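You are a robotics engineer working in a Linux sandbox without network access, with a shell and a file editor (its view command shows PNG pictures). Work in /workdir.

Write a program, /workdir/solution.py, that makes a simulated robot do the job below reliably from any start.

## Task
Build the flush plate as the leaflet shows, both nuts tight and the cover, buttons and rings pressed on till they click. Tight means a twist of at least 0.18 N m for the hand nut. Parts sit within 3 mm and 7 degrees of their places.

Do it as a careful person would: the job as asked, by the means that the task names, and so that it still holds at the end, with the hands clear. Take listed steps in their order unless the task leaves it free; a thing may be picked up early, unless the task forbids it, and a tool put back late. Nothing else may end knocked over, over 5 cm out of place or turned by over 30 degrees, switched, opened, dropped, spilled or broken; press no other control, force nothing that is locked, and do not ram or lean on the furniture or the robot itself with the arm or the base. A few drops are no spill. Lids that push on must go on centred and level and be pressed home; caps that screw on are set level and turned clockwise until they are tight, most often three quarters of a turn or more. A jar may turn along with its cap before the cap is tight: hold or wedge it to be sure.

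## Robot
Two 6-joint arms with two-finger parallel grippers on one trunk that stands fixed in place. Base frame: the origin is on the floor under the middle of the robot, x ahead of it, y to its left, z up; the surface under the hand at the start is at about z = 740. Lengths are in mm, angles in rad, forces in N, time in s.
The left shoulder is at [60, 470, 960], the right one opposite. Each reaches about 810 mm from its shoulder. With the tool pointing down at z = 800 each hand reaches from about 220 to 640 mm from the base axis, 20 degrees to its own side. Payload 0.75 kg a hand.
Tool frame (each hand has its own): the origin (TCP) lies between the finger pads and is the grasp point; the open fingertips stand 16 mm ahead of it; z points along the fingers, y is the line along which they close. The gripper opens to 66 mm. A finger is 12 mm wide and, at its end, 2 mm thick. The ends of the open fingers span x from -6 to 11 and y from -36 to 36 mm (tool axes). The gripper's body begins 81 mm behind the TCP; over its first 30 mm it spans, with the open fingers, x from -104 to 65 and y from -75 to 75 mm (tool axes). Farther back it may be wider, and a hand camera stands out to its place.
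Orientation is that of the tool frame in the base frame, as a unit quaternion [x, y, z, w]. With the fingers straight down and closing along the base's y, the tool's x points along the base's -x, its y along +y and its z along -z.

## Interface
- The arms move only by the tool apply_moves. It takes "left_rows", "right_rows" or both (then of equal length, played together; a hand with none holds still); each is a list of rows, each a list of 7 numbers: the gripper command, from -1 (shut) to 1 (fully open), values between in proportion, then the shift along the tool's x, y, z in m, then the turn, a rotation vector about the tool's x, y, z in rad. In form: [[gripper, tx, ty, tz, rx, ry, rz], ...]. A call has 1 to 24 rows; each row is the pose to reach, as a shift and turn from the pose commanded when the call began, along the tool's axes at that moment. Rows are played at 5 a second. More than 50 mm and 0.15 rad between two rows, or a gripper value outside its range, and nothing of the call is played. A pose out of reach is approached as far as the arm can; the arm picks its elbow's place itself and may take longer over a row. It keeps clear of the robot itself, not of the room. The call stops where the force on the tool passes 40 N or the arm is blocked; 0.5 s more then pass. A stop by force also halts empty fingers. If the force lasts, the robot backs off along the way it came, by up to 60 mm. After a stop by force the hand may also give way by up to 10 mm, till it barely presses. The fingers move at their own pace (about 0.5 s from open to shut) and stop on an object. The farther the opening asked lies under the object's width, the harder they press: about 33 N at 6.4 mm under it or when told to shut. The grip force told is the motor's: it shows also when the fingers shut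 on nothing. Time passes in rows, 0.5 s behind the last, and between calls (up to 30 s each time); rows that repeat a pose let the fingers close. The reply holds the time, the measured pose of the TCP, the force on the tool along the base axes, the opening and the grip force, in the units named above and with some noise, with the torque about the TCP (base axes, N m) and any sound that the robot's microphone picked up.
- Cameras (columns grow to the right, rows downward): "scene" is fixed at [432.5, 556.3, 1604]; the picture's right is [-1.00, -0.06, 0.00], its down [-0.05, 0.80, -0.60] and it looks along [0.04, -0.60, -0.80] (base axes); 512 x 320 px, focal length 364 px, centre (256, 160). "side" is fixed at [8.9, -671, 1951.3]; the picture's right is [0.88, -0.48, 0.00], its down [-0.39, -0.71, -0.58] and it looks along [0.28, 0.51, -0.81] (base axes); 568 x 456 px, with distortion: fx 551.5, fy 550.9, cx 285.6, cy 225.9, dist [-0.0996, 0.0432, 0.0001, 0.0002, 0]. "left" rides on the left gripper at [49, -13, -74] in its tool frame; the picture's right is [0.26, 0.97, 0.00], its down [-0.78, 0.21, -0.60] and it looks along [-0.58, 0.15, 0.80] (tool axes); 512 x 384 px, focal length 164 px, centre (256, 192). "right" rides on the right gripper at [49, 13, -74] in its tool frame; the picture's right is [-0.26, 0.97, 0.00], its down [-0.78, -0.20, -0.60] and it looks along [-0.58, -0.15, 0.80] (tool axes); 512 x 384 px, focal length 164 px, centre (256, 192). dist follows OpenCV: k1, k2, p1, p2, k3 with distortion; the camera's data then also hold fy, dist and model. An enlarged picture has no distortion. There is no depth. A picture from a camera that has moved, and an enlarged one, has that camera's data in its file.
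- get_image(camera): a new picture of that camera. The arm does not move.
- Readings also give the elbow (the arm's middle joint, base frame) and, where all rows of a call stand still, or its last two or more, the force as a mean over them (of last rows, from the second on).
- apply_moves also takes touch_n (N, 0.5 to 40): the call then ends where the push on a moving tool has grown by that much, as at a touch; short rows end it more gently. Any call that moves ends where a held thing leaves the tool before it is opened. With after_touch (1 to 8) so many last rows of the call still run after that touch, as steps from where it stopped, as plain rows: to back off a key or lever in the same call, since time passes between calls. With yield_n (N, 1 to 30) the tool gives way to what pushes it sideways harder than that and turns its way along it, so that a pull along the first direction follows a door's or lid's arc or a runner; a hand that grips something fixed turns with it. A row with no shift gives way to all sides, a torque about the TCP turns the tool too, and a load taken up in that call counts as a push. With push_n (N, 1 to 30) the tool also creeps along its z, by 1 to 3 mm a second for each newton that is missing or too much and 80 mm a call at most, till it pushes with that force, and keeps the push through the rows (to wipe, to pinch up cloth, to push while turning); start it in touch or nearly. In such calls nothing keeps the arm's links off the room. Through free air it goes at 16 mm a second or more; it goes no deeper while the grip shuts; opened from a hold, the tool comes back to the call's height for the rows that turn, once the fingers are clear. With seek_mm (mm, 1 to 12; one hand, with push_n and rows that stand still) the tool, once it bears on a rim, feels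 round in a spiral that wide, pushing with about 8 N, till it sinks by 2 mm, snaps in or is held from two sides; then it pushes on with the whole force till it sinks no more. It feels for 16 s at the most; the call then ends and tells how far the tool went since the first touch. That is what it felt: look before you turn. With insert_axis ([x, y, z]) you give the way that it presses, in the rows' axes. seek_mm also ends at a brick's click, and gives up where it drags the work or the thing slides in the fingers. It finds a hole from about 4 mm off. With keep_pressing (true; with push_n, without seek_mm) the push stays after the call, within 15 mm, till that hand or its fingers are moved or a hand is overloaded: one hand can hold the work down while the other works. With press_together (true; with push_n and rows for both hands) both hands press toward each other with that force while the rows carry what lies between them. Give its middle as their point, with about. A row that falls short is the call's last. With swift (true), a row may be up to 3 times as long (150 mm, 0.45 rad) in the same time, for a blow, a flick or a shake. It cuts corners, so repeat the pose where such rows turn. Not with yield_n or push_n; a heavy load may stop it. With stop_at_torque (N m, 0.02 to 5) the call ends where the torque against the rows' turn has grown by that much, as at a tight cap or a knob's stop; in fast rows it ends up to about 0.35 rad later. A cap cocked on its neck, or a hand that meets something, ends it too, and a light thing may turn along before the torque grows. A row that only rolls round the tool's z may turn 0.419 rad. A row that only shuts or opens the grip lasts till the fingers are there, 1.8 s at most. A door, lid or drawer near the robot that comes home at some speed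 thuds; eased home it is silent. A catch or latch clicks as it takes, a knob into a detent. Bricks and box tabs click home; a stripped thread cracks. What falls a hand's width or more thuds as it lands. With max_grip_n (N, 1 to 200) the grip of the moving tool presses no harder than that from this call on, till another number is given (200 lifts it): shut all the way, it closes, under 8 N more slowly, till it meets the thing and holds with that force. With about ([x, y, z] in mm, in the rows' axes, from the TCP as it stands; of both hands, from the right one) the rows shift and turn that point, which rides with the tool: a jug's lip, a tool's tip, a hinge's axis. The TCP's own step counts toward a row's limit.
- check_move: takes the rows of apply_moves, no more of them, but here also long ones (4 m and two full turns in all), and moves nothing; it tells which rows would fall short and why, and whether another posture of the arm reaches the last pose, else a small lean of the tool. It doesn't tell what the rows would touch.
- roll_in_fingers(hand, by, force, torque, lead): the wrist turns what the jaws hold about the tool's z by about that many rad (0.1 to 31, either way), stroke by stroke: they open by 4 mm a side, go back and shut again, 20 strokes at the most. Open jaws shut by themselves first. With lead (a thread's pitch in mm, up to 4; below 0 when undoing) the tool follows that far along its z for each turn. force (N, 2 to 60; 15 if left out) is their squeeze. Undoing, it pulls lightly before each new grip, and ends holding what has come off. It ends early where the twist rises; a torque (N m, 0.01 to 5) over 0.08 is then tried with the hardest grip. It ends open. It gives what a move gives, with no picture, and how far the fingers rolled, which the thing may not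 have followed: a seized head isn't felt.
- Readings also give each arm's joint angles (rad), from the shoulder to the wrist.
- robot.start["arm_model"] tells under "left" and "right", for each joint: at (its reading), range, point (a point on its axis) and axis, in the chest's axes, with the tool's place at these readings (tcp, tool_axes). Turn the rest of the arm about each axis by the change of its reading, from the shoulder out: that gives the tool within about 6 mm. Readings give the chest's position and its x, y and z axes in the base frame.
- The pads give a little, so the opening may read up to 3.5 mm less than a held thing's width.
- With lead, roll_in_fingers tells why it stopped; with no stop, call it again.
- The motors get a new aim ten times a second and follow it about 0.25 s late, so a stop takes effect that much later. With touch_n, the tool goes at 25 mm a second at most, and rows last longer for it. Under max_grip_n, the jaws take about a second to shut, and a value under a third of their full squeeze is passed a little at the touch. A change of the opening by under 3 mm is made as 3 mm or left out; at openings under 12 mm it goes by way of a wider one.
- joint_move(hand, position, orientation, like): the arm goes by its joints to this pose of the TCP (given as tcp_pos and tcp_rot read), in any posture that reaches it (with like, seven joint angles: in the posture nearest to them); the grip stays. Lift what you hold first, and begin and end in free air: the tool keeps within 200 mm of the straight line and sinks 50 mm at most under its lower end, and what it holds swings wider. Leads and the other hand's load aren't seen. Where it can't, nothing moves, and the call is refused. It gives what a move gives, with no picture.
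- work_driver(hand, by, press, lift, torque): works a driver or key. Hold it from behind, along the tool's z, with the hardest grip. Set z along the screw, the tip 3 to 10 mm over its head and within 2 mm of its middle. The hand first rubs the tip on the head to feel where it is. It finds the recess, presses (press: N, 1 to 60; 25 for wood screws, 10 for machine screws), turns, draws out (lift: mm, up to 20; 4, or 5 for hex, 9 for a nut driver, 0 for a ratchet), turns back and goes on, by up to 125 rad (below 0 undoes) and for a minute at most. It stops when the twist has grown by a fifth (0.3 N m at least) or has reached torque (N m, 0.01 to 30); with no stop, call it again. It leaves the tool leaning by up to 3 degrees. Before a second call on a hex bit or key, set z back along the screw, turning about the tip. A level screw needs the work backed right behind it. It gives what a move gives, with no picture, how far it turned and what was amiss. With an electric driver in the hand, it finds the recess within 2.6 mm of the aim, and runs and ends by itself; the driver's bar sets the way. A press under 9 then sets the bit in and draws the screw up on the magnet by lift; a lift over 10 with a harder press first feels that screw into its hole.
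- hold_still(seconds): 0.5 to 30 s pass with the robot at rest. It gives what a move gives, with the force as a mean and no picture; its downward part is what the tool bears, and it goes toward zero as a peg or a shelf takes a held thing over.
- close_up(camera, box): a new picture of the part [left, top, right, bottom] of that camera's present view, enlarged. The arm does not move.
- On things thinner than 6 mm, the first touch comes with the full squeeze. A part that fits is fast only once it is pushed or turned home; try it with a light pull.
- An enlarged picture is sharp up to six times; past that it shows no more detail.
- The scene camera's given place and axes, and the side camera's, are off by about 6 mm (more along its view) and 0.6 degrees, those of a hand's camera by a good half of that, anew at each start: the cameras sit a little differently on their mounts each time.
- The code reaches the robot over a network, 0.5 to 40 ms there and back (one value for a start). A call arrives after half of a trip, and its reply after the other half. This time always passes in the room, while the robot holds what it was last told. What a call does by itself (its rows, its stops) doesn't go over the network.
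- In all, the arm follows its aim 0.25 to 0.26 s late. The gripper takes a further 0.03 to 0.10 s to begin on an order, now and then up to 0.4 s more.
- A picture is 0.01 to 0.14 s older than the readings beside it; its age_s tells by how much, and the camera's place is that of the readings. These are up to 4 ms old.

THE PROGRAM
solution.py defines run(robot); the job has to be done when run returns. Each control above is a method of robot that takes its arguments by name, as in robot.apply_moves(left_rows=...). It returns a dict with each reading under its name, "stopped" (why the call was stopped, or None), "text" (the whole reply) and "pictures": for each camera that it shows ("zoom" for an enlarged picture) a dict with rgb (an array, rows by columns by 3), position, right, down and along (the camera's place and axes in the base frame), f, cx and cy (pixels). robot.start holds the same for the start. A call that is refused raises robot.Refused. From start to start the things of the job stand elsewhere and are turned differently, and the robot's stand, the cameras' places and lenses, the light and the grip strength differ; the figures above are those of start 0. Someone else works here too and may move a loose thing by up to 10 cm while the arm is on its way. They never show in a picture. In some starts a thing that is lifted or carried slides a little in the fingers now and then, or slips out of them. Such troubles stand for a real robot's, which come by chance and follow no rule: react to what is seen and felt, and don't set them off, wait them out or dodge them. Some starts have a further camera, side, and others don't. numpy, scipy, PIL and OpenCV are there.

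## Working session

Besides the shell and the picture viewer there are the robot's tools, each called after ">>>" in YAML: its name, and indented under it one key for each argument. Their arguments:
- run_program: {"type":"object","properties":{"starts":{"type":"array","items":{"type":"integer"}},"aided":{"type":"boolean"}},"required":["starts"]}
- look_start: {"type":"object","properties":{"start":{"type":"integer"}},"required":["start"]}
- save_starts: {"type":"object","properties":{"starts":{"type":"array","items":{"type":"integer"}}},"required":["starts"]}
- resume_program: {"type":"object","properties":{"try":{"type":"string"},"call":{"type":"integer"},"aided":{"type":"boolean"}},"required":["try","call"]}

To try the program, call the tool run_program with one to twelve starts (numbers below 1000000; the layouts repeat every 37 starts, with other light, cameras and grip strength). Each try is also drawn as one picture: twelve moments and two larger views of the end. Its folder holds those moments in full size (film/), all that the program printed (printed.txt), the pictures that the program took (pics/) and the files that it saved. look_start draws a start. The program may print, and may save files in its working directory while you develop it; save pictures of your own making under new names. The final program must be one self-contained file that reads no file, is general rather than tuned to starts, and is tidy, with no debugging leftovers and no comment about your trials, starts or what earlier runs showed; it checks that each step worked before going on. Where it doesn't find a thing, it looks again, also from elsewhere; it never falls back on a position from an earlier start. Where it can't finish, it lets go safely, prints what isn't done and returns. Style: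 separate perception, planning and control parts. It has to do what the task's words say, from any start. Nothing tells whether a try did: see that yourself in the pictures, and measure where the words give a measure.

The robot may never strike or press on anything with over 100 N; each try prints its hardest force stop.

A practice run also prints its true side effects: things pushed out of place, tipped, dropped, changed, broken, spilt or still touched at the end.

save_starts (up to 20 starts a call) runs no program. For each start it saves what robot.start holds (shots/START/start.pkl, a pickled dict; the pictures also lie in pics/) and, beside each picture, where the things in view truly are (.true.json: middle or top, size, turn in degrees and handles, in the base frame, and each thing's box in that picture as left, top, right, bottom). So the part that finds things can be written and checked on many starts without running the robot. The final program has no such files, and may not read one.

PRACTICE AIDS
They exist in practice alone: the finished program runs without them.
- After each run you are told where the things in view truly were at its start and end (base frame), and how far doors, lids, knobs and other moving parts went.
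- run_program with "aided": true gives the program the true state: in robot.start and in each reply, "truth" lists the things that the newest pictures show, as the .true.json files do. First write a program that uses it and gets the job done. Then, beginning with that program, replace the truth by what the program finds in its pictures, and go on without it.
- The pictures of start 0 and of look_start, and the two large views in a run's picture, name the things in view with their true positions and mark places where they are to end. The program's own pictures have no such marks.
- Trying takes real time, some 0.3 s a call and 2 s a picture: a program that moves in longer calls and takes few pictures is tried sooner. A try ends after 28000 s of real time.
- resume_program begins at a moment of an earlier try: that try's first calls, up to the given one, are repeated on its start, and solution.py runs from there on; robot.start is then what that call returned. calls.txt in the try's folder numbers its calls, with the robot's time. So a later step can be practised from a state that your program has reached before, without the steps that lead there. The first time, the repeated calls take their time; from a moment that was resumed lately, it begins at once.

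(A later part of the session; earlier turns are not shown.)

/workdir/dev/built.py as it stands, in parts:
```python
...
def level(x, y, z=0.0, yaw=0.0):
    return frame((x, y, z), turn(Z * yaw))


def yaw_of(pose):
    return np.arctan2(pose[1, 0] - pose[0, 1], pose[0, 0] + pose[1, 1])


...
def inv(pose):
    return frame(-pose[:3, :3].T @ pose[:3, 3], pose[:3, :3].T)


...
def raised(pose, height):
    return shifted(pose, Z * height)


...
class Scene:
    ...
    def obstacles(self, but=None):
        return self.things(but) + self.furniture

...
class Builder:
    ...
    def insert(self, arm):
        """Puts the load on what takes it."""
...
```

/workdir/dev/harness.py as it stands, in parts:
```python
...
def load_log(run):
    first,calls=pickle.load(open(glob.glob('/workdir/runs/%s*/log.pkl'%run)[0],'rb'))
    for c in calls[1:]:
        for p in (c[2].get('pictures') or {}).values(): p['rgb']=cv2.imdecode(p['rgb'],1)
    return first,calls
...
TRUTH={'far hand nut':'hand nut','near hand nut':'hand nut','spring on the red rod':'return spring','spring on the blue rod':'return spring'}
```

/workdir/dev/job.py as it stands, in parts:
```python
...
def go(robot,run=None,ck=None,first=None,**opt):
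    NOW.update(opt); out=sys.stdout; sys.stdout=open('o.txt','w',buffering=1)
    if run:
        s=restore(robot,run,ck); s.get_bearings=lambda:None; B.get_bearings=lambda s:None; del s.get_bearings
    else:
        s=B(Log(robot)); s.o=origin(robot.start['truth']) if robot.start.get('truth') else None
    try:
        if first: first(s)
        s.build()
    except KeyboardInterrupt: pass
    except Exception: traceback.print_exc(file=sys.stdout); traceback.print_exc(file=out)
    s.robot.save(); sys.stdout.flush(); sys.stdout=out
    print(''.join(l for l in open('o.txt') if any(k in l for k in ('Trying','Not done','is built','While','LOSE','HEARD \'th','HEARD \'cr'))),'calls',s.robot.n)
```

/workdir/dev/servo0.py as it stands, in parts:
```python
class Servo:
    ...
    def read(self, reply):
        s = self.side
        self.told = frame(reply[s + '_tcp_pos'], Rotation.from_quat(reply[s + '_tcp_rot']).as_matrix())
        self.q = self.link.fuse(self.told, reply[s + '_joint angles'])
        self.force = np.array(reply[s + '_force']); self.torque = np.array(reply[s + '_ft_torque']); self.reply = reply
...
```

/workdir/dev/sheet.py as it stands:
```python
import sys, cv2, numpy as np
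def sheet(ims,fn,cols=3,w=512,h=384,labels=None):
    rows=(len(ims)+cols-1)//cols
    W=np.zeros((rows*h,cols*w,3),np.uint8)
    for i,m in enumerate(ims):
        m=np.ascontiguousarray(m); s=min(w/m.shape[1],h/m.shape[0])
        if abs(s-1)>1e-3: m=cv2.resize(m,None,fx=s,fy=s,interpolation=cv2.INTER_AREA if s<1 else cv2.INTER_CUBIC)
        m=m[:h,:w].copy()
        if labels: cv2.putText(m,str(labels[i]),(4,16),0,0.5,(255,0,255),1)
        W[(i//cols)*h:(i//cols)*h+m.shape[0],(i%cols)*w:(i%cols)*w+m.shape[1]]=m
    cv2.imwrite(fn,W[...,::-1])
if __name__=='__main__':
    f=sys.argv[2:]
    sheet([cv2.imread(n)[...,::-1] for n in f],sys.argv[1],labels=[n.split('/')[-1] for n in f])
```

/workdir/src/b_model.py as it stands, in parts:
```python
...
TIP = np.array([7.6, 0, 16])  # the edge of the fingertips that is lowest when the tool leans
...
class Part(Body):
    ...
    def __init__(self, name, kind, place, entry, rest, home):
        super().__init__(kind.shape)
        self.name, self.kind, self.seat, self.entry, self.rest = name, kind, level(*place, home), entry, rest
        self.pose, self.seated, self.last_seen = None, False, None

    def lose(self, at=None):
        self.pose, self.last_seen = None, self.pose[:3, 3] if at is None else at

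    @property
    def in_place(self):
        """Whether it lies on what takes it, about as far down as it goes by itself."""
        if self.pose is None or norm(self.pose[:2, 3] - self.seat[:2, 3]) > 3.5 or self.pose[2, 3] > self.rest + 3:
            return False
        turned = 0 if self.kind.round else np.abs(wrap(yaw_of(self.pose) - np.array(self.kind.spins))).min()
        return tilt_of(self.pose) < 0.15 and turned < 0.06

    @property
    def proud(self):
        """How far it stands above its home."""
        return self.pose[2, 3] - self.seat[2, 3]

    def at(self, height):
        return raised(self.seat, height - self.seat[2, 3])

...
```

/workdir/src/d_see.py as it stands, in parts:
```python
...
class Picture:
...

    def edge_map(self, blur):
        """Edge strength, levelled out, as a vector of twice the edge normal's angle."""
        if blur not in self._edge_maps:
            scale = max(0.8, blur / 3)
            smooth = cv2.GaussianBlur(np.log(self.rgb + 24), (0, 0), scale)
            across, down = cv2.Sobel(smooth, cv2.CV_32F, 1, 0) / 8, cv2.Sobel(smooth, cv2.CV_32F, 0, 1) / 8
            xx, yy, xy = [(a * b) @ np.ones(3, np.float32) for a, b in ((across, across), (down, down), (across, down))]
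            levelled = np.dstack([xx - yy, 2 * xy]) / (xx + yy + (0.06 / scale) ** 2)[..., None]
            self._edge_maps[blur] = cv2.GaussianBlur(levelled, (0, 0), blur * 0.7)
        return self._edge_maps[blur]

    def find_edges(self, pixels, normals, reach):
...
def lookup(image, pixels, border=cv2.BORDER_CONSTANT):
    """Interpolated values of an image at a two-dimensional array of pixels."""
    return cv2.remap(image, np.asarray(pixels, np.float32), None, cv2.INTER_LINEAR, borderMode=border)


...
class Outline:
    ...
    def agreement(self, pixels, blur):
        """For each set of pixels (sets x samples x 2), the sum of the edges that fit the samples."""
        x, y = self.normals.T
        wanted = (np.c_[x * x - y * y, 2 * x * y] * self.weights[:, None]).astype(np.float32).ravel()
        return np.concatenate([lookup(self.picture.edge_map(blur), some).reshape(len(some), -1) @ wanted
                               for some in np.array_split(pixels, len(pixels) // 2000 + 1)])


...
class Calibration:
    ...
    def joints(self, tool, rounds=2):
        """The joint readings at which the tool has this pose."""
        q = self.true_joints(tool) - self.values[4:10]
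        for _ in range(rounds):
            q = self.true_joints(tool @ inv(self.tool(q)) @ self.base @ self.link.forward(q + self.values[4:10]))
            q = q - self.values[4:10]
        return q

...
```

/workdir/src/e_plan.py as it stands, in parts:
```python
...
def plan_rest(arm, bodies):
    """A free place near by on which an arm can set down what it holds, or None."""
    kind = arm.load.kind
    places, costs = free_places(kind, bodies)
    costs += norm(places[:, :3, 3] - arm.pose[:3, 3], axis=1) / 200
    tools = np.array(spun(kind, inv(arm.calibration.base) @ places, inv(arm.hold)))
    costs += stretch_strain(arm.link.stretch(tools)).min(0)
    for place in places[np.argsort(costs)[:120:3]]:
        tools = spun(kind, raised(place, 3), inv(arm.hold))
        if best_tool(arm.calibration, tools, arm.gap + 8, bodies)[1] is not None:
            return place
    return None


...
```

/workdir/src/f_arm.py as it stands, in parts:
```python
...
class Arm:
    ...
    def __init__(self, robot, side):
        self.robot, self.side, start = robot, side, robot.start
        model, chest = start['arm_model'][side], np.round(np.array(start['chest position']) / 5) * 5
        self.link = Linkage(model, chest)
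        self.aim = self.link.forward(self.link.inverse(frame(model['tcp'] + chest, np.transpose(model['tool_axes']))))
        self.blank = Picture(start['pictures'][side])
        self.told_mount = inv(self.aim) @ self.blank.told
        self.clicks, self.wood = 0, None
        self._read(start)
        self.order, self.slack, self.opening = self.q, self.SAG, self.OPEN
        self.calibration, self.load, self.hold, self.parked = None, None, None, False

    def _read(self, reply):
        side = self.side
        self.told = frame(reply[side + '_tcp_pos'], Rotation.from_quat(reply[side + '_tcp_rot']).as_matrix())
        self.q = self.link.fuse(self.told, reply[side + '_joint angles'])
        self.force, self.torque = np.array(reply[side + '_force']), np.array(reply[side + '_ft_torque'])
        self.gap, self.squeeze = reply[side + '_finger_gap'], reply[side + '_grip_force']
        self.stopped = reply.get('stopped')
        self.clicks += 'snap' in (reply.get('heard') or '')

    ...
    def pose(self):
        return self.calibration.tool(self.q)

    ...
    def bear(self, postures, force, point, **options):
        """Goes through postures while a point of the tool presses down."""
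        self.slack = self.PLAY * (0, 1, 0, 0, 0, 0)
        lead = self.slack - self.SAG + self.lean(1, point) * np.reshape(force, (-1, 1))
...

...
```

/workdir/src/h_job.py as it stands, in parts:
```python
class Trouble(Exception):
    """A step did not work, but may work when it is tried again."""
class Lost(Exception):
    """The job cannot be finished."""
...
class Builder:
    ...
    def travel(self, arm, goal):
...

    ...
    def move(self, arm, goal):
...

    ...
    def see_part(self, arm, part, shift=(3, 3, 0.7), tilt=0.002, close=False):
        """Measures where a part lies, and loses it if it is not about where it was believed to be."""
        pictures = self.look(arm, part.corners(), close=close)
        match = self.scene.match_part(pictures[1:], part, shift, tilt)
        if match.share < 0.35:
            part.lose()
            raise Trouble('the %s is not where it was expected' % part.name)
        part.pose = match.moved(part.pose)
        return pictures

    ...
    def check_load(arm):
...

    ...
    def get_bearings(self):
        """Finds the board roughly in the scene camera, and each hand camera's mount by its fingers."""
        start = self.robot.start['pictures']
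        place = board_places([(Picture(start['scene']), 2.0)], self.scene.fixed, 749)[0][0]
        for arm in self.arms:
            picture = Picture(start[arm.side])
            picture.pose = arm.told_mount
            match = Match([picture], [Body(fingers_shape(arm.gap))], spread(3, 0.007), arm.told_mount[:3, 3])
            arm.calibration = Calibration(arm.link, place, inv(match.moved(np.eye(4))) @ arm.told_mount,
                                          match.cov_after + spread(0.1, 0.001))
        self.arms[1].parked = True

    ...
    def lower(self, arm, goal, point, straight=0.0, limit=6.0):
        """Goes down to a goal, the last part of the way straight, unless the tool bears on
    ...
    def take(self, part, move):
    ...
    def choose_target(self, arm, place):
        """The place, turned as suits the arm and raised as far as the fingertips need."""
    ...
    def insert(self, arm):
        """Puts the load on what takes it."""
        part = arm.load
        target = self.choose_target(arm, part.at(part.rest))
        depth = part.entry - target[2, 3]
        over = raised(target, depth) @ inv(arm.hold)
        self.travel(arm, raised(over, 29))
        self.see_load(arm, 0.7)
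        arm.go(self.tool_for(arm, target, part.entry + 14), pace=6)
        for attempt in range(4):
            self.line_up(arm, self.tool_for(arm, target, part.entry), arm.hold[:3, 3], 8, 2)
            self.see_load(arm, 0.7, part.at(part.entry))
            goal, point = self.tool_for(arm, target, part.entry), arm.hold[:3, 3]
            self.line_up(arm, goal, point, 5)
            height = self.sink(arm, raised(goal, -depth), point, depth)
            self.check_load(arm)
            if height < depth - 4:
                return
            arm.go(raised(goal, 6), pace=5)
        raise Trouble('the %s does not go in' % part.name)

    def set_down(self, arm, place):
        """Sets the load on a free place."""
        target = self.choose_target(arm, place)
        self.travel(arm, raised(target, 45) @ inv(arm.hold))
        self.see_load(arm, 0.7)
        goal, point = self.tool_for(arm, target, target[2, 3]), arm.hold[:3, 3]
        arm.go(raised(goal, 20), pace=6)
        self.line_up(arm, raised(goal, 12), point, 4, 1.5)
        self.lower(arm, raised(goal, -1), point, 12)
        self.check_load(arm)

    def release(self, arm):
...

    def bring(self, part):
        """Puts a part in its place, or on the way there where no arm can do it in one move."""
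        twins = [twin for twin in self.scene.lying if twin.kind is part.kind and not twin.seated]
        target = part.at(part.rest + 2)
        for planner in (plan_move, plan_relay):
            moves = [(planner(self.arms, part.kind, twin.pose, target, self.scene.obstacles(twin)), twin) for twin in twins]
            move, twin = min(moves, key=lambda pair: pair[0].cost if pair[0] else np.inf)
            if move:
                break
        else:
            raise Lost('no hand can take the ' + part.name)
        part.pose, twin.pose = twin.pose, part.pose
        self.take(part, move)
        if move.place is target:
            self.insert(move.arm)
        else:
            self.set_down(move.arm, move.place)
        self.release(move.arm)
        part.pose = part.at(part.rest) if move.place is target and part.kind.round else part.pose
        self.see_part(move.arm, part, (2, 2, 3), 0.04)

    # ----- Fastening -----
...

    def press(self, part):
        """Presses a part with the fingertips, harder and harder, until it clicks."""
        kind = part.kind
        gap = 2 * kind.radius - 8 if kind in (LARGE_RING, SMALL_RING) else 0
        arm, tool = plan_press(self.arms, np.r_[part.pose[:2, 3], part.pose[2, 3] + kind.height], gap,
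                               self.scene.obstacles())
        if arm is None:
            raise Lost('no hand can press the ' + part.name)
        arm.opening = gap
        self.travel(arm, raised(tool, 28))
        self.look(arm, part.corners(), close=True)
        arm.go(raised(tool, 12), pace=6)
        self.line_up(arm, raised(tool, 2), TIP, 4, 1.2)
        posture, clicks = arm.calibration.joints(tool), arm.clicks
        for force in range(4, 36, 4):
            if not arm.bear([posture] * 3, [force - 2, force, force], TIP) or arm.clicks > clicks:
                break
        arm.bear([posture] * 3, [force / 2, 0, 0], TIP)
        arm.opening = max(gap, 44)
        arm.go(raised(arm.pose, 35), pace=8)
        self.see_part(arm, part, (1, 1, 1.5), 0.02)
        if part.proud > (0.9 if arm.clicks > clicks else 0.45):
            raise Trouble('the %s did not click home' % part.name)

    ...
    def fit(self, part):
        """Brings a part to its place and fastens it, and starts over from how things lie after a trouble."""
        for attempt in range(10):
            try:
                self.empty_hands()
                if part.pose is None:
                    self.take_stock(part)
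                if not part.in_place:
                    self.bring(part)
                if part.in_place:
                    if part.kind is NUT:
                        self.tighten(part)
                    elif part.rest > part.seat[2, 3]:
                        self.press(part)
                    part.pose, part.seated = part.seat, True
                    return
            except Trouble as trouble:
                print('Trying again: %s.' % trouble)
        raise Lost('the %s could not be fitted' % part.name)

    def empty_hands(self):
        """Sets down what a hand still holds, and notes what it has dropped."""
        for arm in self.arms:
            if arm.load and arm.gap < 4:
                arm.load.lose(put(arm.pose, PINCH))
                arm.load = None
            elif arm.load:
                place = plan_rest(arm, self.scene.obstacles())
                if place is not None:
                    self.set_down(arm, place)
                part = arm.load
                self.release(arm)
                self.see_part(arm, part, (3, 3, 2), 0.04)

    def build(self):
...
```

```bash
cd /workdir && awk '/TAKE far/{f=1} /FIT near/{f=0} f' runs/036_start8/o.txt | grep "truth\|stroke\|STOP" | cut -c1-120 | tr -s ' ' | cut -c1-90; python - <<'E'
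import sys; sys.path.insert(0,'dev')
from harness import *
first,calls=load_log('036_start8')
for n,c in enumerate(calls):
    if 296<=n<=308 and c[0]=='apply_moves':
        rows=c[1]['left_rows']; r=c[2]
        print(n,len(rows),{k:v for k,v in c[1].items() if 'rows' not in k},np.round(rows[-1],3),r['left_ft_torque'],r['left_force'],r['left_finger_gap'],r['left_grip_force'],r['clock'],(r['stopped'] or '')[:30])
E
```

```text
 truth far hand nut [-105. 19. 8.] yaw -17.0 tilt 0 [ 0. 17.]
 truth far hand nut [41. 0. 32.] yaw -61.0 tilt 0 [24. 41.]
[133] stroke 2.43 False gap 26.6 Tz 0.11 Fz 2.0 back -1.6
[135] stroke 2.43 False gap 26.8 Tz 0.04 Fz 5.9 back -1.7
 truth far hand nut [41. 0. 32.] yaw 20.0 tilt 0 [23. 40.]
[139] stroke 2.43 False gap 26.3 Tz 0.07 Fz 5.0 back -2.2
[141] stroke 2.43 False gap 26.8 Tz 0.13 Fz 5.0 back -1.7
 truth far hand nut [41. 0. 31.] yaw 102.0 tilt 0 [23. 40.]
[145] stroke 2.43 False gap 26.8 Tz 0.07 Fz 5.0 back -2.1
[147] stroke 2.43 False gap 26.3 Tz 0.07 Fz 4.3 back -1.4
 truth far hand nut [41. 0. 30.] yaw -176.0 tilt 0 [22. 39.]
[151] stroke 2.43 False gap 26.8 Tz 0.03 Fz 6.7 back -1.7
[153] stroke 2.43 False gap 26.5 Tz 0.06 Fz 4.8 back -1.9
 truth far hand nut [41. 1. 30.] yaw -94.0 tilt 0 [21. 38.]
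[157] stroke 2.43 False gap 26.5 Tz 0.13 Fz 6.1 back -1.8
[159] stroke 2.43 False gap 26.8 Tz 0.05 Fz 5.5 back -2.1
 truth far hand nut [41. 1. 29.] yaw -13.0 tilt 0 [20. 37.]
[163] stroke 2.43 False gap 26.5 Tz 0.07 Fz 7.5 back -1.6
[165] stroke 2.43 False gap 26.5 Tz 0.07 Fz 5.7 back -2.0
 truth far hand nut [41. 1. 28.] yaw 69.0 tilt 0 [19. 36.]
[169] stroke 2.43 False gap 26.8 Tz 0.08 Fz 5.4 back -1.6
[171] stroke 2.43 False gap 26.3 Tz 0.07 Fz 5.0 back -1.2
 truth far hand nut [41. 1. 27.] yaw 151.0 tilt 0 [19. 36.]
[175] stroke 2.43 False gap 26.8 Tz 0.18 Fz 7.1 back -1.5
[177] stroke 2.43 False gap 26.8 Tz 0.15 Fz 4.5 back -1.9
 truth far hand nut [41. 1. 26.] yaw -126.0 tilt 0 [18. 35.]
 STOP stopped in row 5 (left hand): the torque grew by the amount asked; the commanded pos
[181] stroke 0.27 True gap 26.3 Tz -0.35 Fz -1.1 back 0.5
 truth far hand nut [41. 1. 26.] yaw -143.0 tilt 0 [18. 35.]
 STOP stopped in row 5 (left hand): the torque grew by the amount asked; the commanded pos
[185] stroke 0.27 True gap 26.3 Tz -0.3 Fz -1.8 back -0.4
 truth far hand nut [41. 1. 26.] yaw -143.0 tilt 0 [18. 35.]
297 24 {'max_grip_n': 26.0, 'stop_at_torque': 0.3} [-1.    0.01  0.   -0.   -0.01  0.01  3.11] [-0.15, -0.16, 0.32] [5.0, -5.3, -0.8] 26.5 22.6 564.7 
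298 3 {'max_grip_n': 26.0, 'stop_at_torque': 0.3} [-1.    0.   -0.   -0.    0.    0.    0.14] [-0.08, 0.02, 0.44] [6.4, -7.4, -1.5] 26.5 22.3 565.8 
299 24 {} [ 0.28  0.01  0.    0.    0.   -0.01 -3.11] [0.18, 0.23, 0.05] [8.2, -10.0, -4.0] 42.5 0.1 571.4 
300 2 {} [ 0.28  0.    0.   -0.    0.   -0.   -0.13] [0.05, 0.12, 0.04] [6.8, -6.9, -4.8] 42.5 0.1 572.3 
303 24 {'max_grip_n': 26.0, 'stop_at_torque': 0.3} [-1.    0.01  0.    0.   -0.01  0.01  3.11] [-0.16, -0.2, -0.15] [-2.5, 4.2, 0.2] 26.6 24.5 574.3 stopped in row 4 (left hand): 
304 3 {} [ 0.28 -0.    0.    0.   -0.02  0.   -0.07] [-0.17, -0.24, -0.05] [-6.1, 6.9, 1.7] 42.5 0.0 575.8 
307 24 {'max_grip_n': 26.0, 'stop_at_torque': 0.3} [-1.    0.01 -0.   -0.01 -0.   -0.03  2.97] [-0.16, -0.19, -0.15] [-1.4, 1.6, -0.1] 26.5 24.1 577.8 stopped in row 4 (left hand): 
308 3 {} [ 0.28  0.    0.    0.   -0.01 -0.   -0.03] [0.21, 0.18, 0.02] [2.5, -3.4, 1.7] 42.5 0.0 578.9 
```

```bash
cd /workdir && for d in runs/036*; do grep "FIT" $d/o.txt | sed -n '1p;$p' | cut -c1-80; done; free -m; nproc; cat /sys/fs/cgroup/memory.max /sys/fs/cgroup/memory.peak 2>/dev/null
```

```text
[0] FIT cross brace cpu 1 02:54:36 clock 0.0
[469] FIT cover plate cpu 57 03:03:05 clock None
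[0] FIT cross brace cpu 1 02:54:37 clock 0.0
[650] FIT small trim ring cpu 78 03:05:33 clock None
[0] FIT cross brace cpu 1 02:54:37 clock 0.0
[523] FIT spring on the blue rod cpu 60 03:04:08 clock None
[0] FIT cross brace cpu 1 02:54:37 clock 0.0
[645] FIT small trim ring cpu 111 03:06:43 clock None
               total        used        free      shared  buff/cache   available
Mem:            3984         350        3029          13         837        3634
Swap:              0           0           0
2
```

```bash
cd /workdir && python - <<'E'
def sub(p,a,b):
    s=open(p).read(); assert s.count(a)==1,(p,a,s.count(a)); open(p,'w').write(s.replace(a,b))
sub('src/d_see.py','''    def edge_map(self, blur):
        """Edge strength, levelled out, as a vector of twice the edge normal's angle."""
        if blur not in self._edge_maps:''','''    def edges_at(self, pixels, blur):
        """Edge strength, levelled out, as a vector of twice the edge normal's angle."""
        shrink = max(1, int(blur / 1.5))
        if blur not in self._edge_maps:''')
sub('src/d_see.py','''            self._edge_maps[blur] = cv2.GaussianBlur(levelled, (0, 0), blur * 0.7)
        return self._edge_maps[blur]
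''','''            self._edge_maps[blur] = cv2.GaussianBlur(levelled, (0, 0), blur * 0.7)[::shrink, ::shrink].copy()
        return lookup(self._edge_maps[blur], pixels / shrink)
''')
sub('src/d_see.py',"lookup(self.picture.edge_map(blur), some).reshape","self.picture.edges_at(some, blur).reshape")
h='src/h_job.py'
sub(h,'''        self.take(part, move)
        if move.place is target:
            self.insert(move.arm)
        else:
            self.set_down(move.arm, move.place)
        self.release(move.arm)
        part.pose = part.at(part.rest) if move.place is target and part.kind.round else part.pose
        self.see_part(move.arm, part, (2, 2, 3), 0.04)
''','''        self.take(part, move)
        if move.place is target:
            self.insert(move.arm)
        else:
            self.set_down(move.arm, move.place)
''')
sub(h,'''            if height < depth - 4:
                return
''','''            if height < depth - 4:
                self.release(arm)
                part.pose = part.at(part.rest) if part.kind.round else part.pose
                self.see_part(arm, part, (2, 2, 3), 0.04)
                return
''')
sub(h,'''        target = self.choose_target(arm, place)
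        self.travel(arm, raised(target, 45) @ inv(arm.hold))''','''        part, target = arm.load, self.choose_target(arm, place)
        self.travel(arm, raised(target, 45) @ inv(arm.hold))''')
sub(h,'''        self.lower(arm, raised(goal, -1), point, 12)
        self.check_load(arm)
''','''        self.lower(arm, raised(goal, -0.5), point, 12, limit=5)
        self.check_load(arm)
        self.release(arm)
        part.pose = level(*part.pose[:2, 3], place[2, 3], yaw_of(part.pose))
        self.see_part(arm, part)
''')
sub(h,'''                place = plan_rest(arm, self.scene.obstacles())
                if place is not None:
                    self.set_down(arm, place)
                part = arm.load
                self.release(arm)
                self.see_part(arm, part, (3, 3, 2), 0.04)
''','''                self.set_down(arm, plan_rest(arm, self.scene.obstacles()))
''')
sub('src/e_plan.py','''    """A free place near by on which an arm can set down what it holds, or None."""''','''    """A free place near by on which an arm can set down what it holds."""''')
sub('src/e_plan.py','''            return place
    return None
''','''            return place
    return places[costs.argmin()]
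''')
sub(h,'''            raise Lost('no hand can take the ' + part.name)
''','''            part.lose()
            raise Trouble('no hand can take the %s as it seems to lie' % part.name)
''')
sub(h,'''    def press(self, part):
        """Presses a part with the fingertips, harder and harder, until it clicks."""''','''    def press(self, part):
        """Presses a part with the fingertips, harder and harder, until it clicks.

        A part that stands several such presses without a sound counts as home if it looks so."""''')
sub(h,'''        posture, clicks = arm.calibration.joints(tool), arm.clicks
        for force in range(4, 36, 4):
            if not arm.bear([posture] * 3, [force - 2, force, force], TIP) or arm.clicks > clicks:
                break
''','''        posture, part.presses = arm.calibration.joints(tool), part.presses + 1
        for force in range(4, 36, 4):
            if not arm.bear([posture] * 3, [force - 2, force, force], TIP) or self.clicked:
                break
''')
sub(h,'''        if part.proud > (0.9 if arm.clicks > clicks else 0.45):
''','''        if not (part.in_place and (self.clicked or part.presses >= 3 and part.proud < 0.5)):
''')
sub(h,'''    def press(self, part):''','''    @property
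    def clicked(self):
        return any(arm.clicked for arm in self.arms)

    def press(self, part):''')
sub(h,'''        for attempt in range(10):
''','''        for arm in self.arms:
            arm.clicked = False
        for attempt in range(10):
''')
sub('src/f_arm.py',"self.clicks, self.wood = 0, None","self.clicked, self.wood = False, None")
sub('src/f_arm.py',"self.clicks += 'snap' in","self.clicked |= 'snap' in")
sub('src/b_model.py',"self.pose, self.seated, self.last_seen = None, False, None","self.pose, self.seated, self.last_seen, self.presses = None, False, None, 0")
sub('dev/job.py',"'calls',s.robot.n)","'calls',s.robot.n,'MB',__import__('resource').getrusage(0).ru_maxrss//1024)")
sub('dev/job.py',"print(''.join(l for l in open('o.txt') if any(k in l for k in ('Trying','Not done','is built','While','LOSE','HEARD \\'th','HEARD \\'cr'))),","print(''.join(l[:90].strip()+'; ' for l in open('o.txt') if any(k in l for k in ('Not done','is built'))),")
E
python dev/build.py; (while true; do free -m | awk 'NR==2{print strftime("%T"),$3}'; sleep 10; done > /tmp/mem.txt 2>&1 &)
```

```text
(no output)
```

>>> run_program:
  starts: [7,19,14,12,16,20,4,13,23,15]
  aided: true

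```text
start 7: the program did not end by itself; ended at 26 s after 49 calls; force stops 0; side effects: none; picture: runs/037_start7/film.png
truly, at the start (base frame, mm): cross brace middle [707.0, 205.0, 764.0], turned -90.0 degrees; red push rod middle [431.0, 13.0, 766.0], turned 33.0 degrees; return spring middle [481.0, 182.0, 756.0], turned 104.0 degrees; blue push rod middle [463.0, 278.0, 766.0], turned -68.0 degrees; return spring middle [422.0, 195.0, 756.0], turned -107.0 degrees; hand nut middle [430.0, 133.0, 757.0], turned 51.0 degrees; large flush button middle [454.0, -138.0, 761.0], turned 3.0 degrees; hand nut middle [624.0, 257.0, 757.0], turned 177.0 degrees; small flush button middle [472.0, -258.0, 761.0], turned -90.0 degrees; cover plate middle [596.0, -269.0, 767.0], turned -90.0 degrees; large trim ring middle [617.0, 130.0, 754.0], turned -90.0 degrees; small trim ring middle [472.0, -331.0, 754.0], turned -90.0 degrees; back plate middle [572.0, -35.0, 769.0], turned -90.0 degrees; flush plate board middle [602.0, -45.0, 749.0], turned -90.0 degrees
truly, at the end (base frame, mm): cross brace middle [707.0, 205.0, 764.0], turned -90.0 degrees; red push rod middle [431.0, 13.0, 766.0], turned 33.0 degrees; return spring middle [481.0, 182.0, 756.0], turned 104.0 degrees; blue push rod middle [463.0, 278.0, 766.0], turned -68.0 degrees; return spring middle [422.0, 195.0, 756.0], turned -107.0 degrees; hand nut middle [430.0, 133.0, 757.0], turned 51.0 degrees; large flush button middle [454.0, -138.0, 761.0], turned 3.0 degrees; hand nut middle [624.0, 257.0, 757.0], turned 177.0 degrees; small flush button middle [472.0, -258.0, 761.0], turned -90.0 degrees; cover plate middle [596.0, -269.0, 767.0], turned -90.0 degrees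; large trim ring middle [617.0, 130.0, 754.0], turned -90.0 degrees; small trim ring middle [472.0, -331.0, 754.0], turned -90.0 degrees; guest soap middle [485.0, -430.0, 751.0], turned -90.0 degrees; lip balm tin middle [568.0, -430.0, 750.0], turned -90.0 degrees; green guest tray left inner wall middle [548.0, -512.0, 741.0], turned to -0.0 degrees (shut 90.0, open 0.0); hand lotion middle [655.0, -430.0, 776.0], turned -90.0 degrees
truly, parts that move: green guest tray left inner wall turns from 90 (shut) to 0 (open) degrees: -0 at the start, -0 to -0 on the way, -0 at the end

start 19: the simulator could not run this start; take another

start 14: the program ran to its end; ended at 1261 s after 806 calls; force stops 0; side effects: none; picture: runs/037_start14/film.png
truly, at the start (base frame, mm): cross brace middle [707.0, 255.0, 764.0], turned -90.0 degrees; red push rod middle [579.0, 153.0, 766.0], turned 31.0 degrees; return spring middle [511.0, 324.0, 756.0], turned -113.0 degrees; blue push rod middle [570.0, 332.0, 766.0], turned 108.0 degrees; return spring middle [418.0, 236.0, 756.0], turned -98.0 degrees; hand nut middle [483.0, 217.0, 757.0], turned 4.0 degrees; large flush button middle [455.0, -71.0, 761.0], turned 34.0 degrees; hand nut middle [470.0, 17.0, 757.0], turned 132.0 degrees; small flush button middle [458.0, -181.0, 761.0], turned 75.0 degrees; cover plate middle [596.0, -219.0, 767.0], turned -90.0 degrees; large trim ring middle [598.0, 248.0, 754.0], turned -169.0 degrees; small trim ring middle [443.0, -302.0, 754.0], turned -58.0 degrees; back plate middle [572.0, 15.0, 769.0], turned -90.0 degrees; guest soap middle [485.0, -380.0, 751.0], turned -90.0 degrees; flush plate board middle [602.0, 5.0, 749.0], turned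 -90.0 degrees; flush plate leaflet middle [734.0, -55.0, 897.0], turned -90.0 degrees
truly, at the end (base frame, mm): cross brace middle [572.0, 13.0, 762.0], turned -90.0 degrees; red push rod middle [571.0, 56.0, 774.0], turned 21.0 degrees; return spring middle [571.0, 56.0, 774.0], turned -150.0 degrees; blue push rod middle [571.0, -28.0, 774.0], turned -2.0 degrees; return spring middle [571.0, -28.0, 774.0], turned 175.0 degrees; hand nut middle [529.0, 14.0, 775.0], turned -44.0 degrees; large flush button middle [571.0, 56.0, 793.0], turned 55.0 degrees; hand nut middle [613.0, 14.0, 775.0], turned 27.0 degrees; small flush button middle [571.0, -28.0, 793.0], turned 77.0 degrees; cover plate middle [571.0, 14.0, 777.0], turned -90.0 degrees; large trim ring middle [571.0, 56.0, 796.0], turned -177.0 degrees; small trim ring middle [571.0, -28.0, 796.0], turned 46.0 degrees; guest soap middle [485.0, -380.0, 751.0], turned -90.0 degrees; green guest tray left front ear middle [472.0, -508.0, 741.0], turned to -0.0 degrees (shut 90.0, open 0.0); green guest tray left inner wall middle [548.0, -462.0, 741.0], turned to -0.0 degrees (shut 90.0, open 0.0); lip balm tin middle [568.0, -380.0, 750.0], turned -90.0 degrees
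truly, parts that move: green guest tray left inner wall turns from 90 (shut) to 0 (open) degrees: -0 at the start, -0 to -0 on the way, -0 at the end; green guest tray left front ear turns from 90 (shut) to 0 (open) degrees: -0 at the start, -0 to -0 on the way, -0 at the end
The flush plate is built.;  calls 806 MB 422

start 12: the simulator could not run this start; take another

start 16: the program ran to its end; ended at 1210 s after 804 calls; force stops 0; side effects: none; picture: runs/037_start16/film.png
truly, at the start (base frame, mm): cross brace middle [657.0, 155.0, 764.0], turned -90.0 degrees; red push rod middle [552.0, 177.0, 766.0], turned -176.0 degrees; return spring middle [376.0, 216.0, 756.0], turned 54.0 degrees; blue push rod middle [567.0, 143.0, 766.0], turned 104.0 degrees; return spring middle [401.0, 116.0, 756.0], turned -156.0 degrees; hand nut middle [501.0, 225.0, 757.0], turned 36.0 degrees; large flush button middle [387.0, -187.0, 761.0], turned -120.0 degrees; hand nut middle [406.0, -96.0, 757.0], turned -102.0 degrees; small flush button middle [372.0, -317.0, 761.0], turned 39.0 degrees; cover plate middle [546.0, -319.0, 767.0], turned -90.0 degrees; large trim ring middle [501.0, 133.0, 754.0], turned -6.0 degrees; small trim ring middle [427.0, -405.0, 754.0], turned 46.0 degrees; back plate middle [522.0, -85.0, 769.0], turned -90.0 degrees; flush plate board middle [552.0, -95.0, 749.0], turned -90.0 degrees; flush plate leaflet middle [683.0, -155.0, 897.0], turned -90.0 degrees
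truly, at the end (base frame, mm): cross brace middle [522.0, -84.0, 762.0], turned -90.0 degrees; red push rod middle [522.0, -43.0, 774.0], turned -168.0 degrees; return spring middle [521.0, -127.0, 774.0], turned 23.0 degrees; blue push rod middle [522.0, -126.0, 774.0], turned 42.0 degrees; return spring middle [522.0, -43.0, 774.0], turned -168.0 degrees; hand nut middle [480.0, -84.0, 775.0], turned 54.0 degrees; large flush button middle [522.0, -43.0, 793.0], turned -99.0 degrees; small flush button middle [522.0, -126.0, 793.0], turned 58.0 degrees; cover plate middle [522.0, -84.0, 777.0], turned -90.0 degrees; large trim ring middle [522.0, -42.0, 796.0], turned 15.0 degrees; small trim ring middle [522.0, -126.0, 796.0], turned 65.0 degrees; guest soap middle [435.0, -480.0, 751.0], turned -90.0 degrees; lip balm tin middle [518.0, -480.0, 750.0], turned -90.0 degrees; green guest tray left front ear middle [422.0, -608.0, 741.0], turned to -0.0 degrees (shut 90.0, open 0.0); green guest tray left inner wall middle [498.0, -562.0, 741.0], turned to -0.0 degrees (shut 90.0, open 0.0); green guest tray left wall top middle [498.0, -585.0, 741.0], turned to -0.0 degrees (shut 90.0, open 0.0)
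truly, parts that move: green guest tray left inner wall turns from 90 (shut) to 0 (open) degrees: -0 at the start, -0 to -0 on the way, -0 at the end; green guest tray left front ear turns from 90 (shut) to 0 (open) degrees: -0 at the start, -0 to -0 on the way, -0 at the end; green guest tray left wall top turns from 90 (shut) to 0 (open) degrees: -0 at the start, -0 to -0 on the way, -0 at the end
The flush plate is built.;  calls 804 MB 425

start 20: the simulator could not run this start; take another

start 4: the simulator could not run this start; take another

start 13: the program ran to its end; ended at 1142 s after 782 calls; force stops 0; side effects: none; picture: runs/037_start13/film.png
truly, at the start (base frame, mm): cross brace middle [657.0, 305.0, 764.0], turned -90.0 degrees; red push rod middle [437.0, 227.0, 766.0], turned 139.0 degrees; return spring middle [421.0, 292.0, 756.0], turned 123.0 degrees; blue push rod middle [377.0, 224.0, 766.0], turned -29.0 degrees; return spring middle [424.0, 374.0, 756.0], turned -41.0 degrees; hand nut middle [534.0, 377.0, 757.0], turned 40.0 degrees; large flush button middle [391.0, -36.0, 761.0], turned -72.0 degrees; hand nut middle [420.0, 152.0, 757.0], turned -135.0 degrees; small flush button middle [401.0, 80.0, 761.0], turned -161.0 degrees; cover plate middle [546.0, -169.0, 767.0], turned -90.0 degrees; large trim ring middle [567.0, 230.0, 754.0], turned -90.0 degrees; small trim ring middle [402.0, -216.0, 754.0], turned -139.0 degrees; back plate middle [522.0, 65.0, 769.0], turned -90.0 degrees; flush plate board middle [552.0, 55.0, 749.0], turned -90.0 degrees; guest soap middle [435.0, -330.0, 751.0], turned -90.0 degrees; flush plate leaflet middle [684.0, -5.0, 897.0], turned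 -90.0 degrees
truly, at the end (base frame, mm): cross brace middle [526.0, 63.0, 762.0], turned -90.0 degrees; red push rod middle [525.0, 105.0, 774.0], turned 125.0 degrees; return spring middle [524.0, 105.0, 774.0], turned 118.0 degrees; blue push rod middle [525.0, 21.0, 774.0], turned -40.0 degrees; return spring middle [525.0, 21.0, 774.0], turned -43.0 degrees; hand nut middle [567.0, 63.0, 775.0], turned -20.0 degrees; large flush button middle [525.0, 105.0, 793.0], turned -53.0 degrees; hand nut middle [483.0, 63.0, 775.0], turned -165.0 degrees; small flush button middle [525.0, 21.0, 793.0], turned -154.0 degrees; cover plate middle [525.0, 63.0, 777.0], turned -90.0 degrees; large trim ring middle [525.0, 105.0, 796.0], turned -87.0 degrees; small trim ring middle [525.0, 21.0, 796.0], turned -46.0 degrees; guest soap middle [435.0, -330.0, 751.0], turned -90.0 degrees; green guest tray left front ear middle [422.0, -458.0, 741.0], turned to -0.0 degrees (shut 90.0, open 0.0); green guest tray left inner wall middle [498.0, -412.0, 741.0], turned to -0.0 degrees (shut 90.0, open 0.0); green guest tray left outer wall middle [498.0, -458.0, 741.0], turned to 0.0 degrees (shut 90.0, open 0.0)
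truly, parts that move: green guest tray left inner wall turns from 90 (shut) to 0 (open) degrees: -0 at the start, -0 to -0 on the way, -0 at the end; green guest tray left front ear turns from 90 (shut) to 0 (open) degrees: -0 at the start, -0 to -0 on the way, -0 at the end; green guest tray left wall top turns from 90 (shut) to 0 (open) degrees: -0 at the start, -0 to -0 on the way, -0 at the end; green guest tray left outer wall turns from 90 (shut) to 0 (open) degrees: 0 at the start, 0 to 0 on the way, 0 at the end; green guest tray front wall turns from 90 (shut) to 0 (open) degrees: -0 at the start, -0 to -0 on the way, -0 at the end
The flush plate is built.;  calls 782 MB 421

start 23: the simulator could not run this start; take another

start 15: the simulator could not run this start; take another
```

```bash
cd /workdir; sort -k2 -n /tmp/mem.txt | tail -3; head -20 /tmp/mem.txt | tr '\n' ' '; python dev/summ.py 037; ls runs | grep 037; for d in runs/037*; do echo $d; head -c 300 $d/printed.txt; tail -2 $d/o.txt | cut -c1-150; done; dmesg 2>/dev/null | tail -5
```

```text
03:12:02 3879
03:12:12 3884
03:12:22 3937
03:10:41 348 03:10:51 350 03:11:01 351 03:11:11 916 03:11:21 1875 03:11:31 2787 03:11:41 3404 03:11:51 3653 03:12:02 3879 03:12:12 3884 03:12:22 3937 03:20:43 3664 03:20:53 3756 03:21:03 3849 03:21:13 2704 03:21:23 2724 03:21:33 2734 03:21:43 1527 03:21:53 1314 03:22:03 1184 037_start12 FAILED takes 0 maxcost 0 rubs 0 nuts [] cpu ['1']
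037_start13 built takes 13 maxcost 3.3 rubs 4 nuts ['32deg z18. n25 1.08/-0.34 0.00/-0.22', '32deg z18. n14 0.14/-0.2 0.14/-0.15'] cpu ['123']
      Trying again: the far hand nut is not where it was expected.
037_start14 built takes 13 maxcost 3.2 rubs 4 nuts ['30deg z18. n49 0.27/-0.22 0.41/-0.02', '49deg z18. n25 1.22/-0.28 0.27/-0.33'] cpu ['115']
      Trying again: the far hand nut is not where it was expected.
037_start15 FAILED takes 0 maxcost 0 rubs 0 nuts [] cpu ['1']
037_start16 built takes 15 maxcost 3.3 rubs 3 nuts ['32deg z18. n26 0.81/-0.1 0.27/-0.1', '27deg z18. n14 0.54/-0.15 0.00/-0.23'] cpu ['125']
037_start19 FAILED takes 0 maxcost 0 rubs 0 nuts [] cpu ['1']
037_start20 FAILED takes 0 maxcost 0 rubs 0 nuts [] cpu ['1']
037_start23 FAILED takes 0 maxcost 0 rubs 0 nuts [] cpu ['1']
037_start4 FAILED takes 0 maxcost 0 rubs 0 nuts [] cpu ['1']
037_start7 FAILED takes 0 maxcost 0 rubs 0 nuts [] cpu ['1']
037_start12
037_start13
037_start14
037_start15
037_start16
037_start19
037_start20
037_start23
037_start4
037_start7
runs/037_start12
    search NUT  1.8s 0.77 [ 41 238   0] t0 | 0.71 [ -3 301   0] t0
    search NUT  1.6s 0.71 [ -3 301   0] t0
runs/037_start13
The flush plate is built.;  calls 782 MB 421
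     truth small trim ring [  3. -44.  47.] yaw -46.0 tilt 0 [41. 52.]
The flush plate is built.
runs/037_start14
The flush plate is built.;  calls 806 MB 422
     truth small trim ring [ -1. -43.  47.] yaw 46.0 tilt 0 [41. 52.]
The flush plate is built.
runs/037_start15
    search SMALL_BUTTON  1.7s 0.71 [-149 -215   -1] t0 | 0.25 [-107  182    0] t0 | 0.25 [-107  273    0] t0
    search NUT  1.7s 0.67 [-109  186    1] t0 | 0.56 [-107  269    0] t0
runs/037_start16
The flush plate is built.;  calls 804 MB 425
     truth small trim ring [  0. -41.  47.] yaw 65.0 tilt 0 [41. 52.]
The flush plate is built.
runs/037_start19
    search SMALL_RING  35.7s 0.66 [-136 -298    0] t0
    search LARGE_BUTTON  1.5s 0.71 [-137 -148    1] t0
runs/037_start20
    search SMALL_RING  2.5s 0.51 [-139 -283    0] t0 | 0.17 [186 205  -2] t0 | 0.16 [  56 -240    0] t0
    search LARGE_BUTTON  1.5s 0.65 [-149 -111    0] t0
runs/037_start23
    search SMALL_RING  36.8s 0.59 [ -91 -287    0] t0
    search LARGE_BUTTON  1.6s 0.54 [ -86 -180    2] t0
runs/037_start4
    search SMALL_BUTTON  1.8s 0.65 [-101  -82    0] t0 | 0.20 [-156  237    0] t0 | 0.19 [-111   93   -1] t0
    search NUT  1.8s 0.67 [-112   90    1] t0 | 0.61 [-154  239    0] t0
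runs/037_start7
    search BRACE  1.5s 0.74 [136 241  10] t0 | 0.27 [144 239   6] t3
    search LARGE_RING  2.4s 0.75 [ 45 165   0] t0
```

```bash
cd /workdir; for s in 13 14; do grep -B14 -A12 "Trying" runs/037_start$s/o.txt | cut -c1-170; echo; done; cat dev/surv.py
```

```text
[61]     low 3 h -0.3 [ 1.4  -0.18  0.   -0.14 -5.31  1.72] Fz 3.5
[65]   held [ -1.08   0.09   0.     0.66 -10.28   7.29] share 0.83 n 228 at [135.89 240.78  31.02] axis [-3.66  2.22] gap 24.8
[69]   held [ 0.03  0.06  0.13  1.9   2.36 -0.21] share 0.84 n 262 at [ 0.14  0.87 65.19] axis [3.38 5.91] gap 24.8
[73]     up 3 h 1.9 [ 0.02  1.12  0.   -0.51 -4.18  2.02]
      locate left [-0.09  0.09  0.   -1.88  1.15 -0.11] share 0.81 n 639
[76]   held [-0.07 -0.01  0.07 -0.02 -1.27 -0.1 ] share 0.82 n 264 at [ 0.42 -1.53 35.61] axis [0.74 1.89] gap 24.8
[78]     up 2 h 4.7 [ 0.57 -0.02  0.   -0.27 -6.88 -5.47]
[84]     low 6 h 0.6 [ 0.33 -0.58  0.   -5.6  -0.13  2.24] Fz 3.2
[89]   part cross brace [ 0.33 -0.14 -1.47 -9.34 -1.51  1.03] share 0.81 n 480 [0.06 0.48 7.46]
     truth cross brace [-1.  1. 13.] yaw -90.0 tilt 0 [ 8. 18.]
[89] FIT far hand nut cpu 67 03:22:25 clock None
[89] TAKE far hand nut left tilt 25 w 27.2 cost 0.7 from [-102.04   87.03    0.63] to [42.  0. 26.]
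   LOSE far hand nut
[92]   part far hand nut [ 4.32  6.08  0.05 -0.01  0.03  0.  ] share 0.08 n 413 None
Trying again: the far hand nut is not where it was expected.
[92] SURVEY 0
    search NUT  2.3s 0.71 [-75 135   0] t0
    search NUT  1.6s 0.71 [-75 135   0] t0
[141] CLOSER [-75.25 134.78   8.86] 48.6
    search NUT  0.2s 0.72 [-76 135   0] t0
    search NUT toppled 1.1s 0.70 [-76 134   1] t3 | 0.67 [-76 134   1] t3 | 0.63 [-75 135   1] t4
[151] TAKE far hand nut left tilt 25 w 27.2 cost 0.7 from [ 12.36 312.74   0.25] to [42.  0. 26.]
[154]   part far hand nut [-0.03 -0.52 -0.44 -0.39  0.16 -0.  ] share 0.78 n 425 [ 12.33 312.22  -0.2 ]
     truth far hand nut [ 12. 312.   8.] yaw 40.0 tilt 0 [ 0. 17.]
[157]     up 2 h 3.1 [ 0.36  1.41  0.    2.69 -5.06  7.07]
[160]     low 3 h 0.8 [ 0.12 -0.21  0.    6.49 -2.89 -0.24] Fz 4.4
[164]   held [-0.42  0.15 -0.64  2.3   4.2  -1.08] share 0.82 n 359 at [ 12.24 311.38  28.98] axis [ 1.9  16.11] gap 26.3

[58]     low 2 h 1.1 [-0.29  1.02  0.    2.98 -0.33  6.87] Fz 2.6
[62]   held [ 0.07  0.02  0.74 -4.82 -1.82 -6.03] share 0.82 n 196 at [135.33 240.56  28.19] axis [8.83 7.52] gap 25.1
[66]   held [ 0.13  0.01 -0.07  0.33  3.72  0.44] share 0.80 n 197 at [ 0.18  2.   60.23] axis [15.22  1.01] gap 25.1
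[68]     up 1 h 11.8 [-0.25  1.55  0.   -4.32 -8.96  2.54]
      locate left [ 0.2  -0.12 -0.    0.15  0.28  0.05] share 0.74 n 1182
[71]   held [-0.06 -0.01  0.01  0.39  0.27  1.1 ] share 0.82 n 196 at [ 1.87 -3.88 46.94] axis [-1.43 10.65] gap 25.1
[72]     up 1 h 5.5 [-0.19 -0.03  0.   -0.02 -1.92 -0.22]
[77]     low 5 h 0.3 [ -0.04  -0.78   0.   -12.59   5.73   1.42] Fz 3.3
[82]   part cross brace [ -0.16  -0.66  -0.29 -13.68   4.84  -0.77] share 0.82 n 541 [ 0.53 -0.51  7.57]
     truth cross brace [ 0.  0. 13.] yaw -90.0 tilt 0 [ 8. 18.]
[82] FIT far hand nut cpu 64 03:22:13 clock None
[82] TAKE far hand nut left tilt 40 w 27.2 cost 2.4 from [-101.99    2.09    0.42] to [42.  0. 26.]
   LOSE far hand nut
[85]   part far hand nut [ 4.31  6.39 -0.01 -0.02  0.04 -0.  ] share 0.10 n 362 None
Trying again: the far hand nut is not where it was expected.
[85] SURVEY 0
    search NUT  2.3s 0.75 [-130   48    1] t0
    search NUT  1.6s 0.75 [-130   48    1] t0
[134] CLOSER [-130.17   48.04    9.32] 48.6
    search NUT  0.2s 0.73 [-130   48    0] t0
    search NUT toppled 1.0s 0.73 [-130   48    0] t1 | 0.73 [-130   48    0] t0 | 0.73 [-130   48    1] t0
[144] TAKE far hand nut left tilt 45 w 27.2 cost 2.5 from [-130.38   47.76    0.5 ] to [42.  0. 26.]
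[147]   part far hand nut [-0.22  0.65  0.16  0.09 -0.91  0.  ] share 0.81 n 384 [-130.59   48.41    0.66]
     truth far hand nut [-130.   48.    8.] yaw 132.0 tilt 0 [ 0. 17.]
[149]     up 1 h 0.9 [ 0.04 -0.13  0.   -5.96 -4.5   2.83]
[152]     low 3 h -0.1 [-0.27 -0.83  0.   -1.91 -1.8  -0.95] Fz 5.4
[156]   held [-0.45  0.07  1.    0.36 -8.49 -0.3 ] share 0.82 n 387 at [-129.81   47.53   26.55] axis [4.74 0.98] gap 26.8

from harness import *
import job
def load(path):
    out,T,o=pickle.load(open(path,'rb')); views=[]
    for d,hand in out:
        p=Picture.__new__(Picture); p.told,p.pose,p.focal,p.centre=d['told'],d['pose'],d['focal'],d['centre']; p.rgb=cv2.imdecode(d['jpg'],1).astype(np.float32); p.size=np.array(p.rgb.shape[1::-1]); p._edge_maps={}; p.screens=[]
        views.append((p,[Body(fingers_shape(66),hand)]))
    return views,T,o
def true_scene(T,o):
    s=type('S',(),{})(); s.o=o; sc=Scene(); job.from_truth(s,T,sc.parts); return sc
def replay(path):
    views,T,o=load(path); n=int(path.split('start')[1].split('/')[0]); st=shot(n)[0]
    s=Builder(type('R',(),{'start':st,'n':0})()); s.o=o; s.get_bearings(); pics=[]
    for k in (0,3,2,1,4,7,6,5):
        p=views[k][0]
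        a=s.arms[k//4]; a.q=a.link.inverse(p.told@inv(a.told_mount)); p.pose=a.calibration.camera(a.q); s.scene.locate(a,[p]); pics.append(s.scene.prepare(a,p))
    return s,pics,true_scene(T,o)
```

```bash
cd /workdir/dev && cat >> job.py <<'E'
def from_truth(s,T,parts):
    T=list(T)
    for p in parts:
        c=[t for t in T if t['name']==TRUTH.get(p.name,p.name)]
        if p.pose is not None: c.sort(key=lambda t:norm(t['centre'][:2]-s.o[:2]-p.pose[:2,3]))
        if not c: print('no truth for',p.name); continue
        t=c[0]; T.remove(t)
        p.pose=level(t['centre'][0]-s.o[0],t['centre'][1]-s.o[1],t['foot_top_z'][0]-749,0 if p.kind.round else np.radians(t['yaw']+90))
E
python /tmp/m.py | grep -v locate | cut -c1-120
```

```text
np cv2 peak 42 now 42
import peak 82 now 82
replay peak 225 now 225
    search COVER  8.3s 0.70 [  24 -234    0] t0 | 0.50 [  24 -234    0] t0
cover plate peak 258 now 258
    search BRACE  1.4s 0.79 [135 241  10] t0 | 0.31 [143 243   7] t1
cross brace peak 258 now 258
    search LARGE_RING  3.2s 0.62 [-21 218   0] t0 | 0.20 [ -95 -314   -1] t0
large trim ring peak 279 now 279
    search SMALL_RING  3.3s 0.49 [ -95 -320    1] t0 | 0.15 [-116   -7   -1] t0 | 0.15 [185 291  -1] t0
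small trim ring peak 279 now 279
    search LARGE_BUTTON  2.3s 0.72 [-135 -102    0] t0
large flush button peak 279 now 279
    search SMALL_BUTTON  2.5s 0.56 [-150 -233   -1] t0 | 0.22 [-120  -11   -1] t0 | 0.21 [-20 307  -1] t0
small flush button peak 279 now 279
    search NUT  2.6s 0.73 [-116  -11    0] t0 | 0.63 [-21 310   1] t0
far hand nut peak 279 now 279
    search NUT  2.7s 0.63 [-21 310   1] t0
near hand nut peak 279 now 279
    search SPRING  3.0s 0.80 [-121  201    0] t0 | 0.62 [-146  302   -1] t0
spring on the red rod peak 279 now 279
    search SPRING  2.7s 0.62 [-146  302   -1] t0
spring on the blue rod peak 279 now 279
    search RED_ROD  2.0s 0.80 [ 31 262   0] t0
red push rod peak 279 now 279
    search BLUE_ROD  2.0s 0.83 [ 45 228   0] t0
blue push rod peak 279 now 279
[(9, 11), (9, 11), (8, 10), (7, 10), (9, 11), (8, 10), (8, 10), (7, 10)]
```

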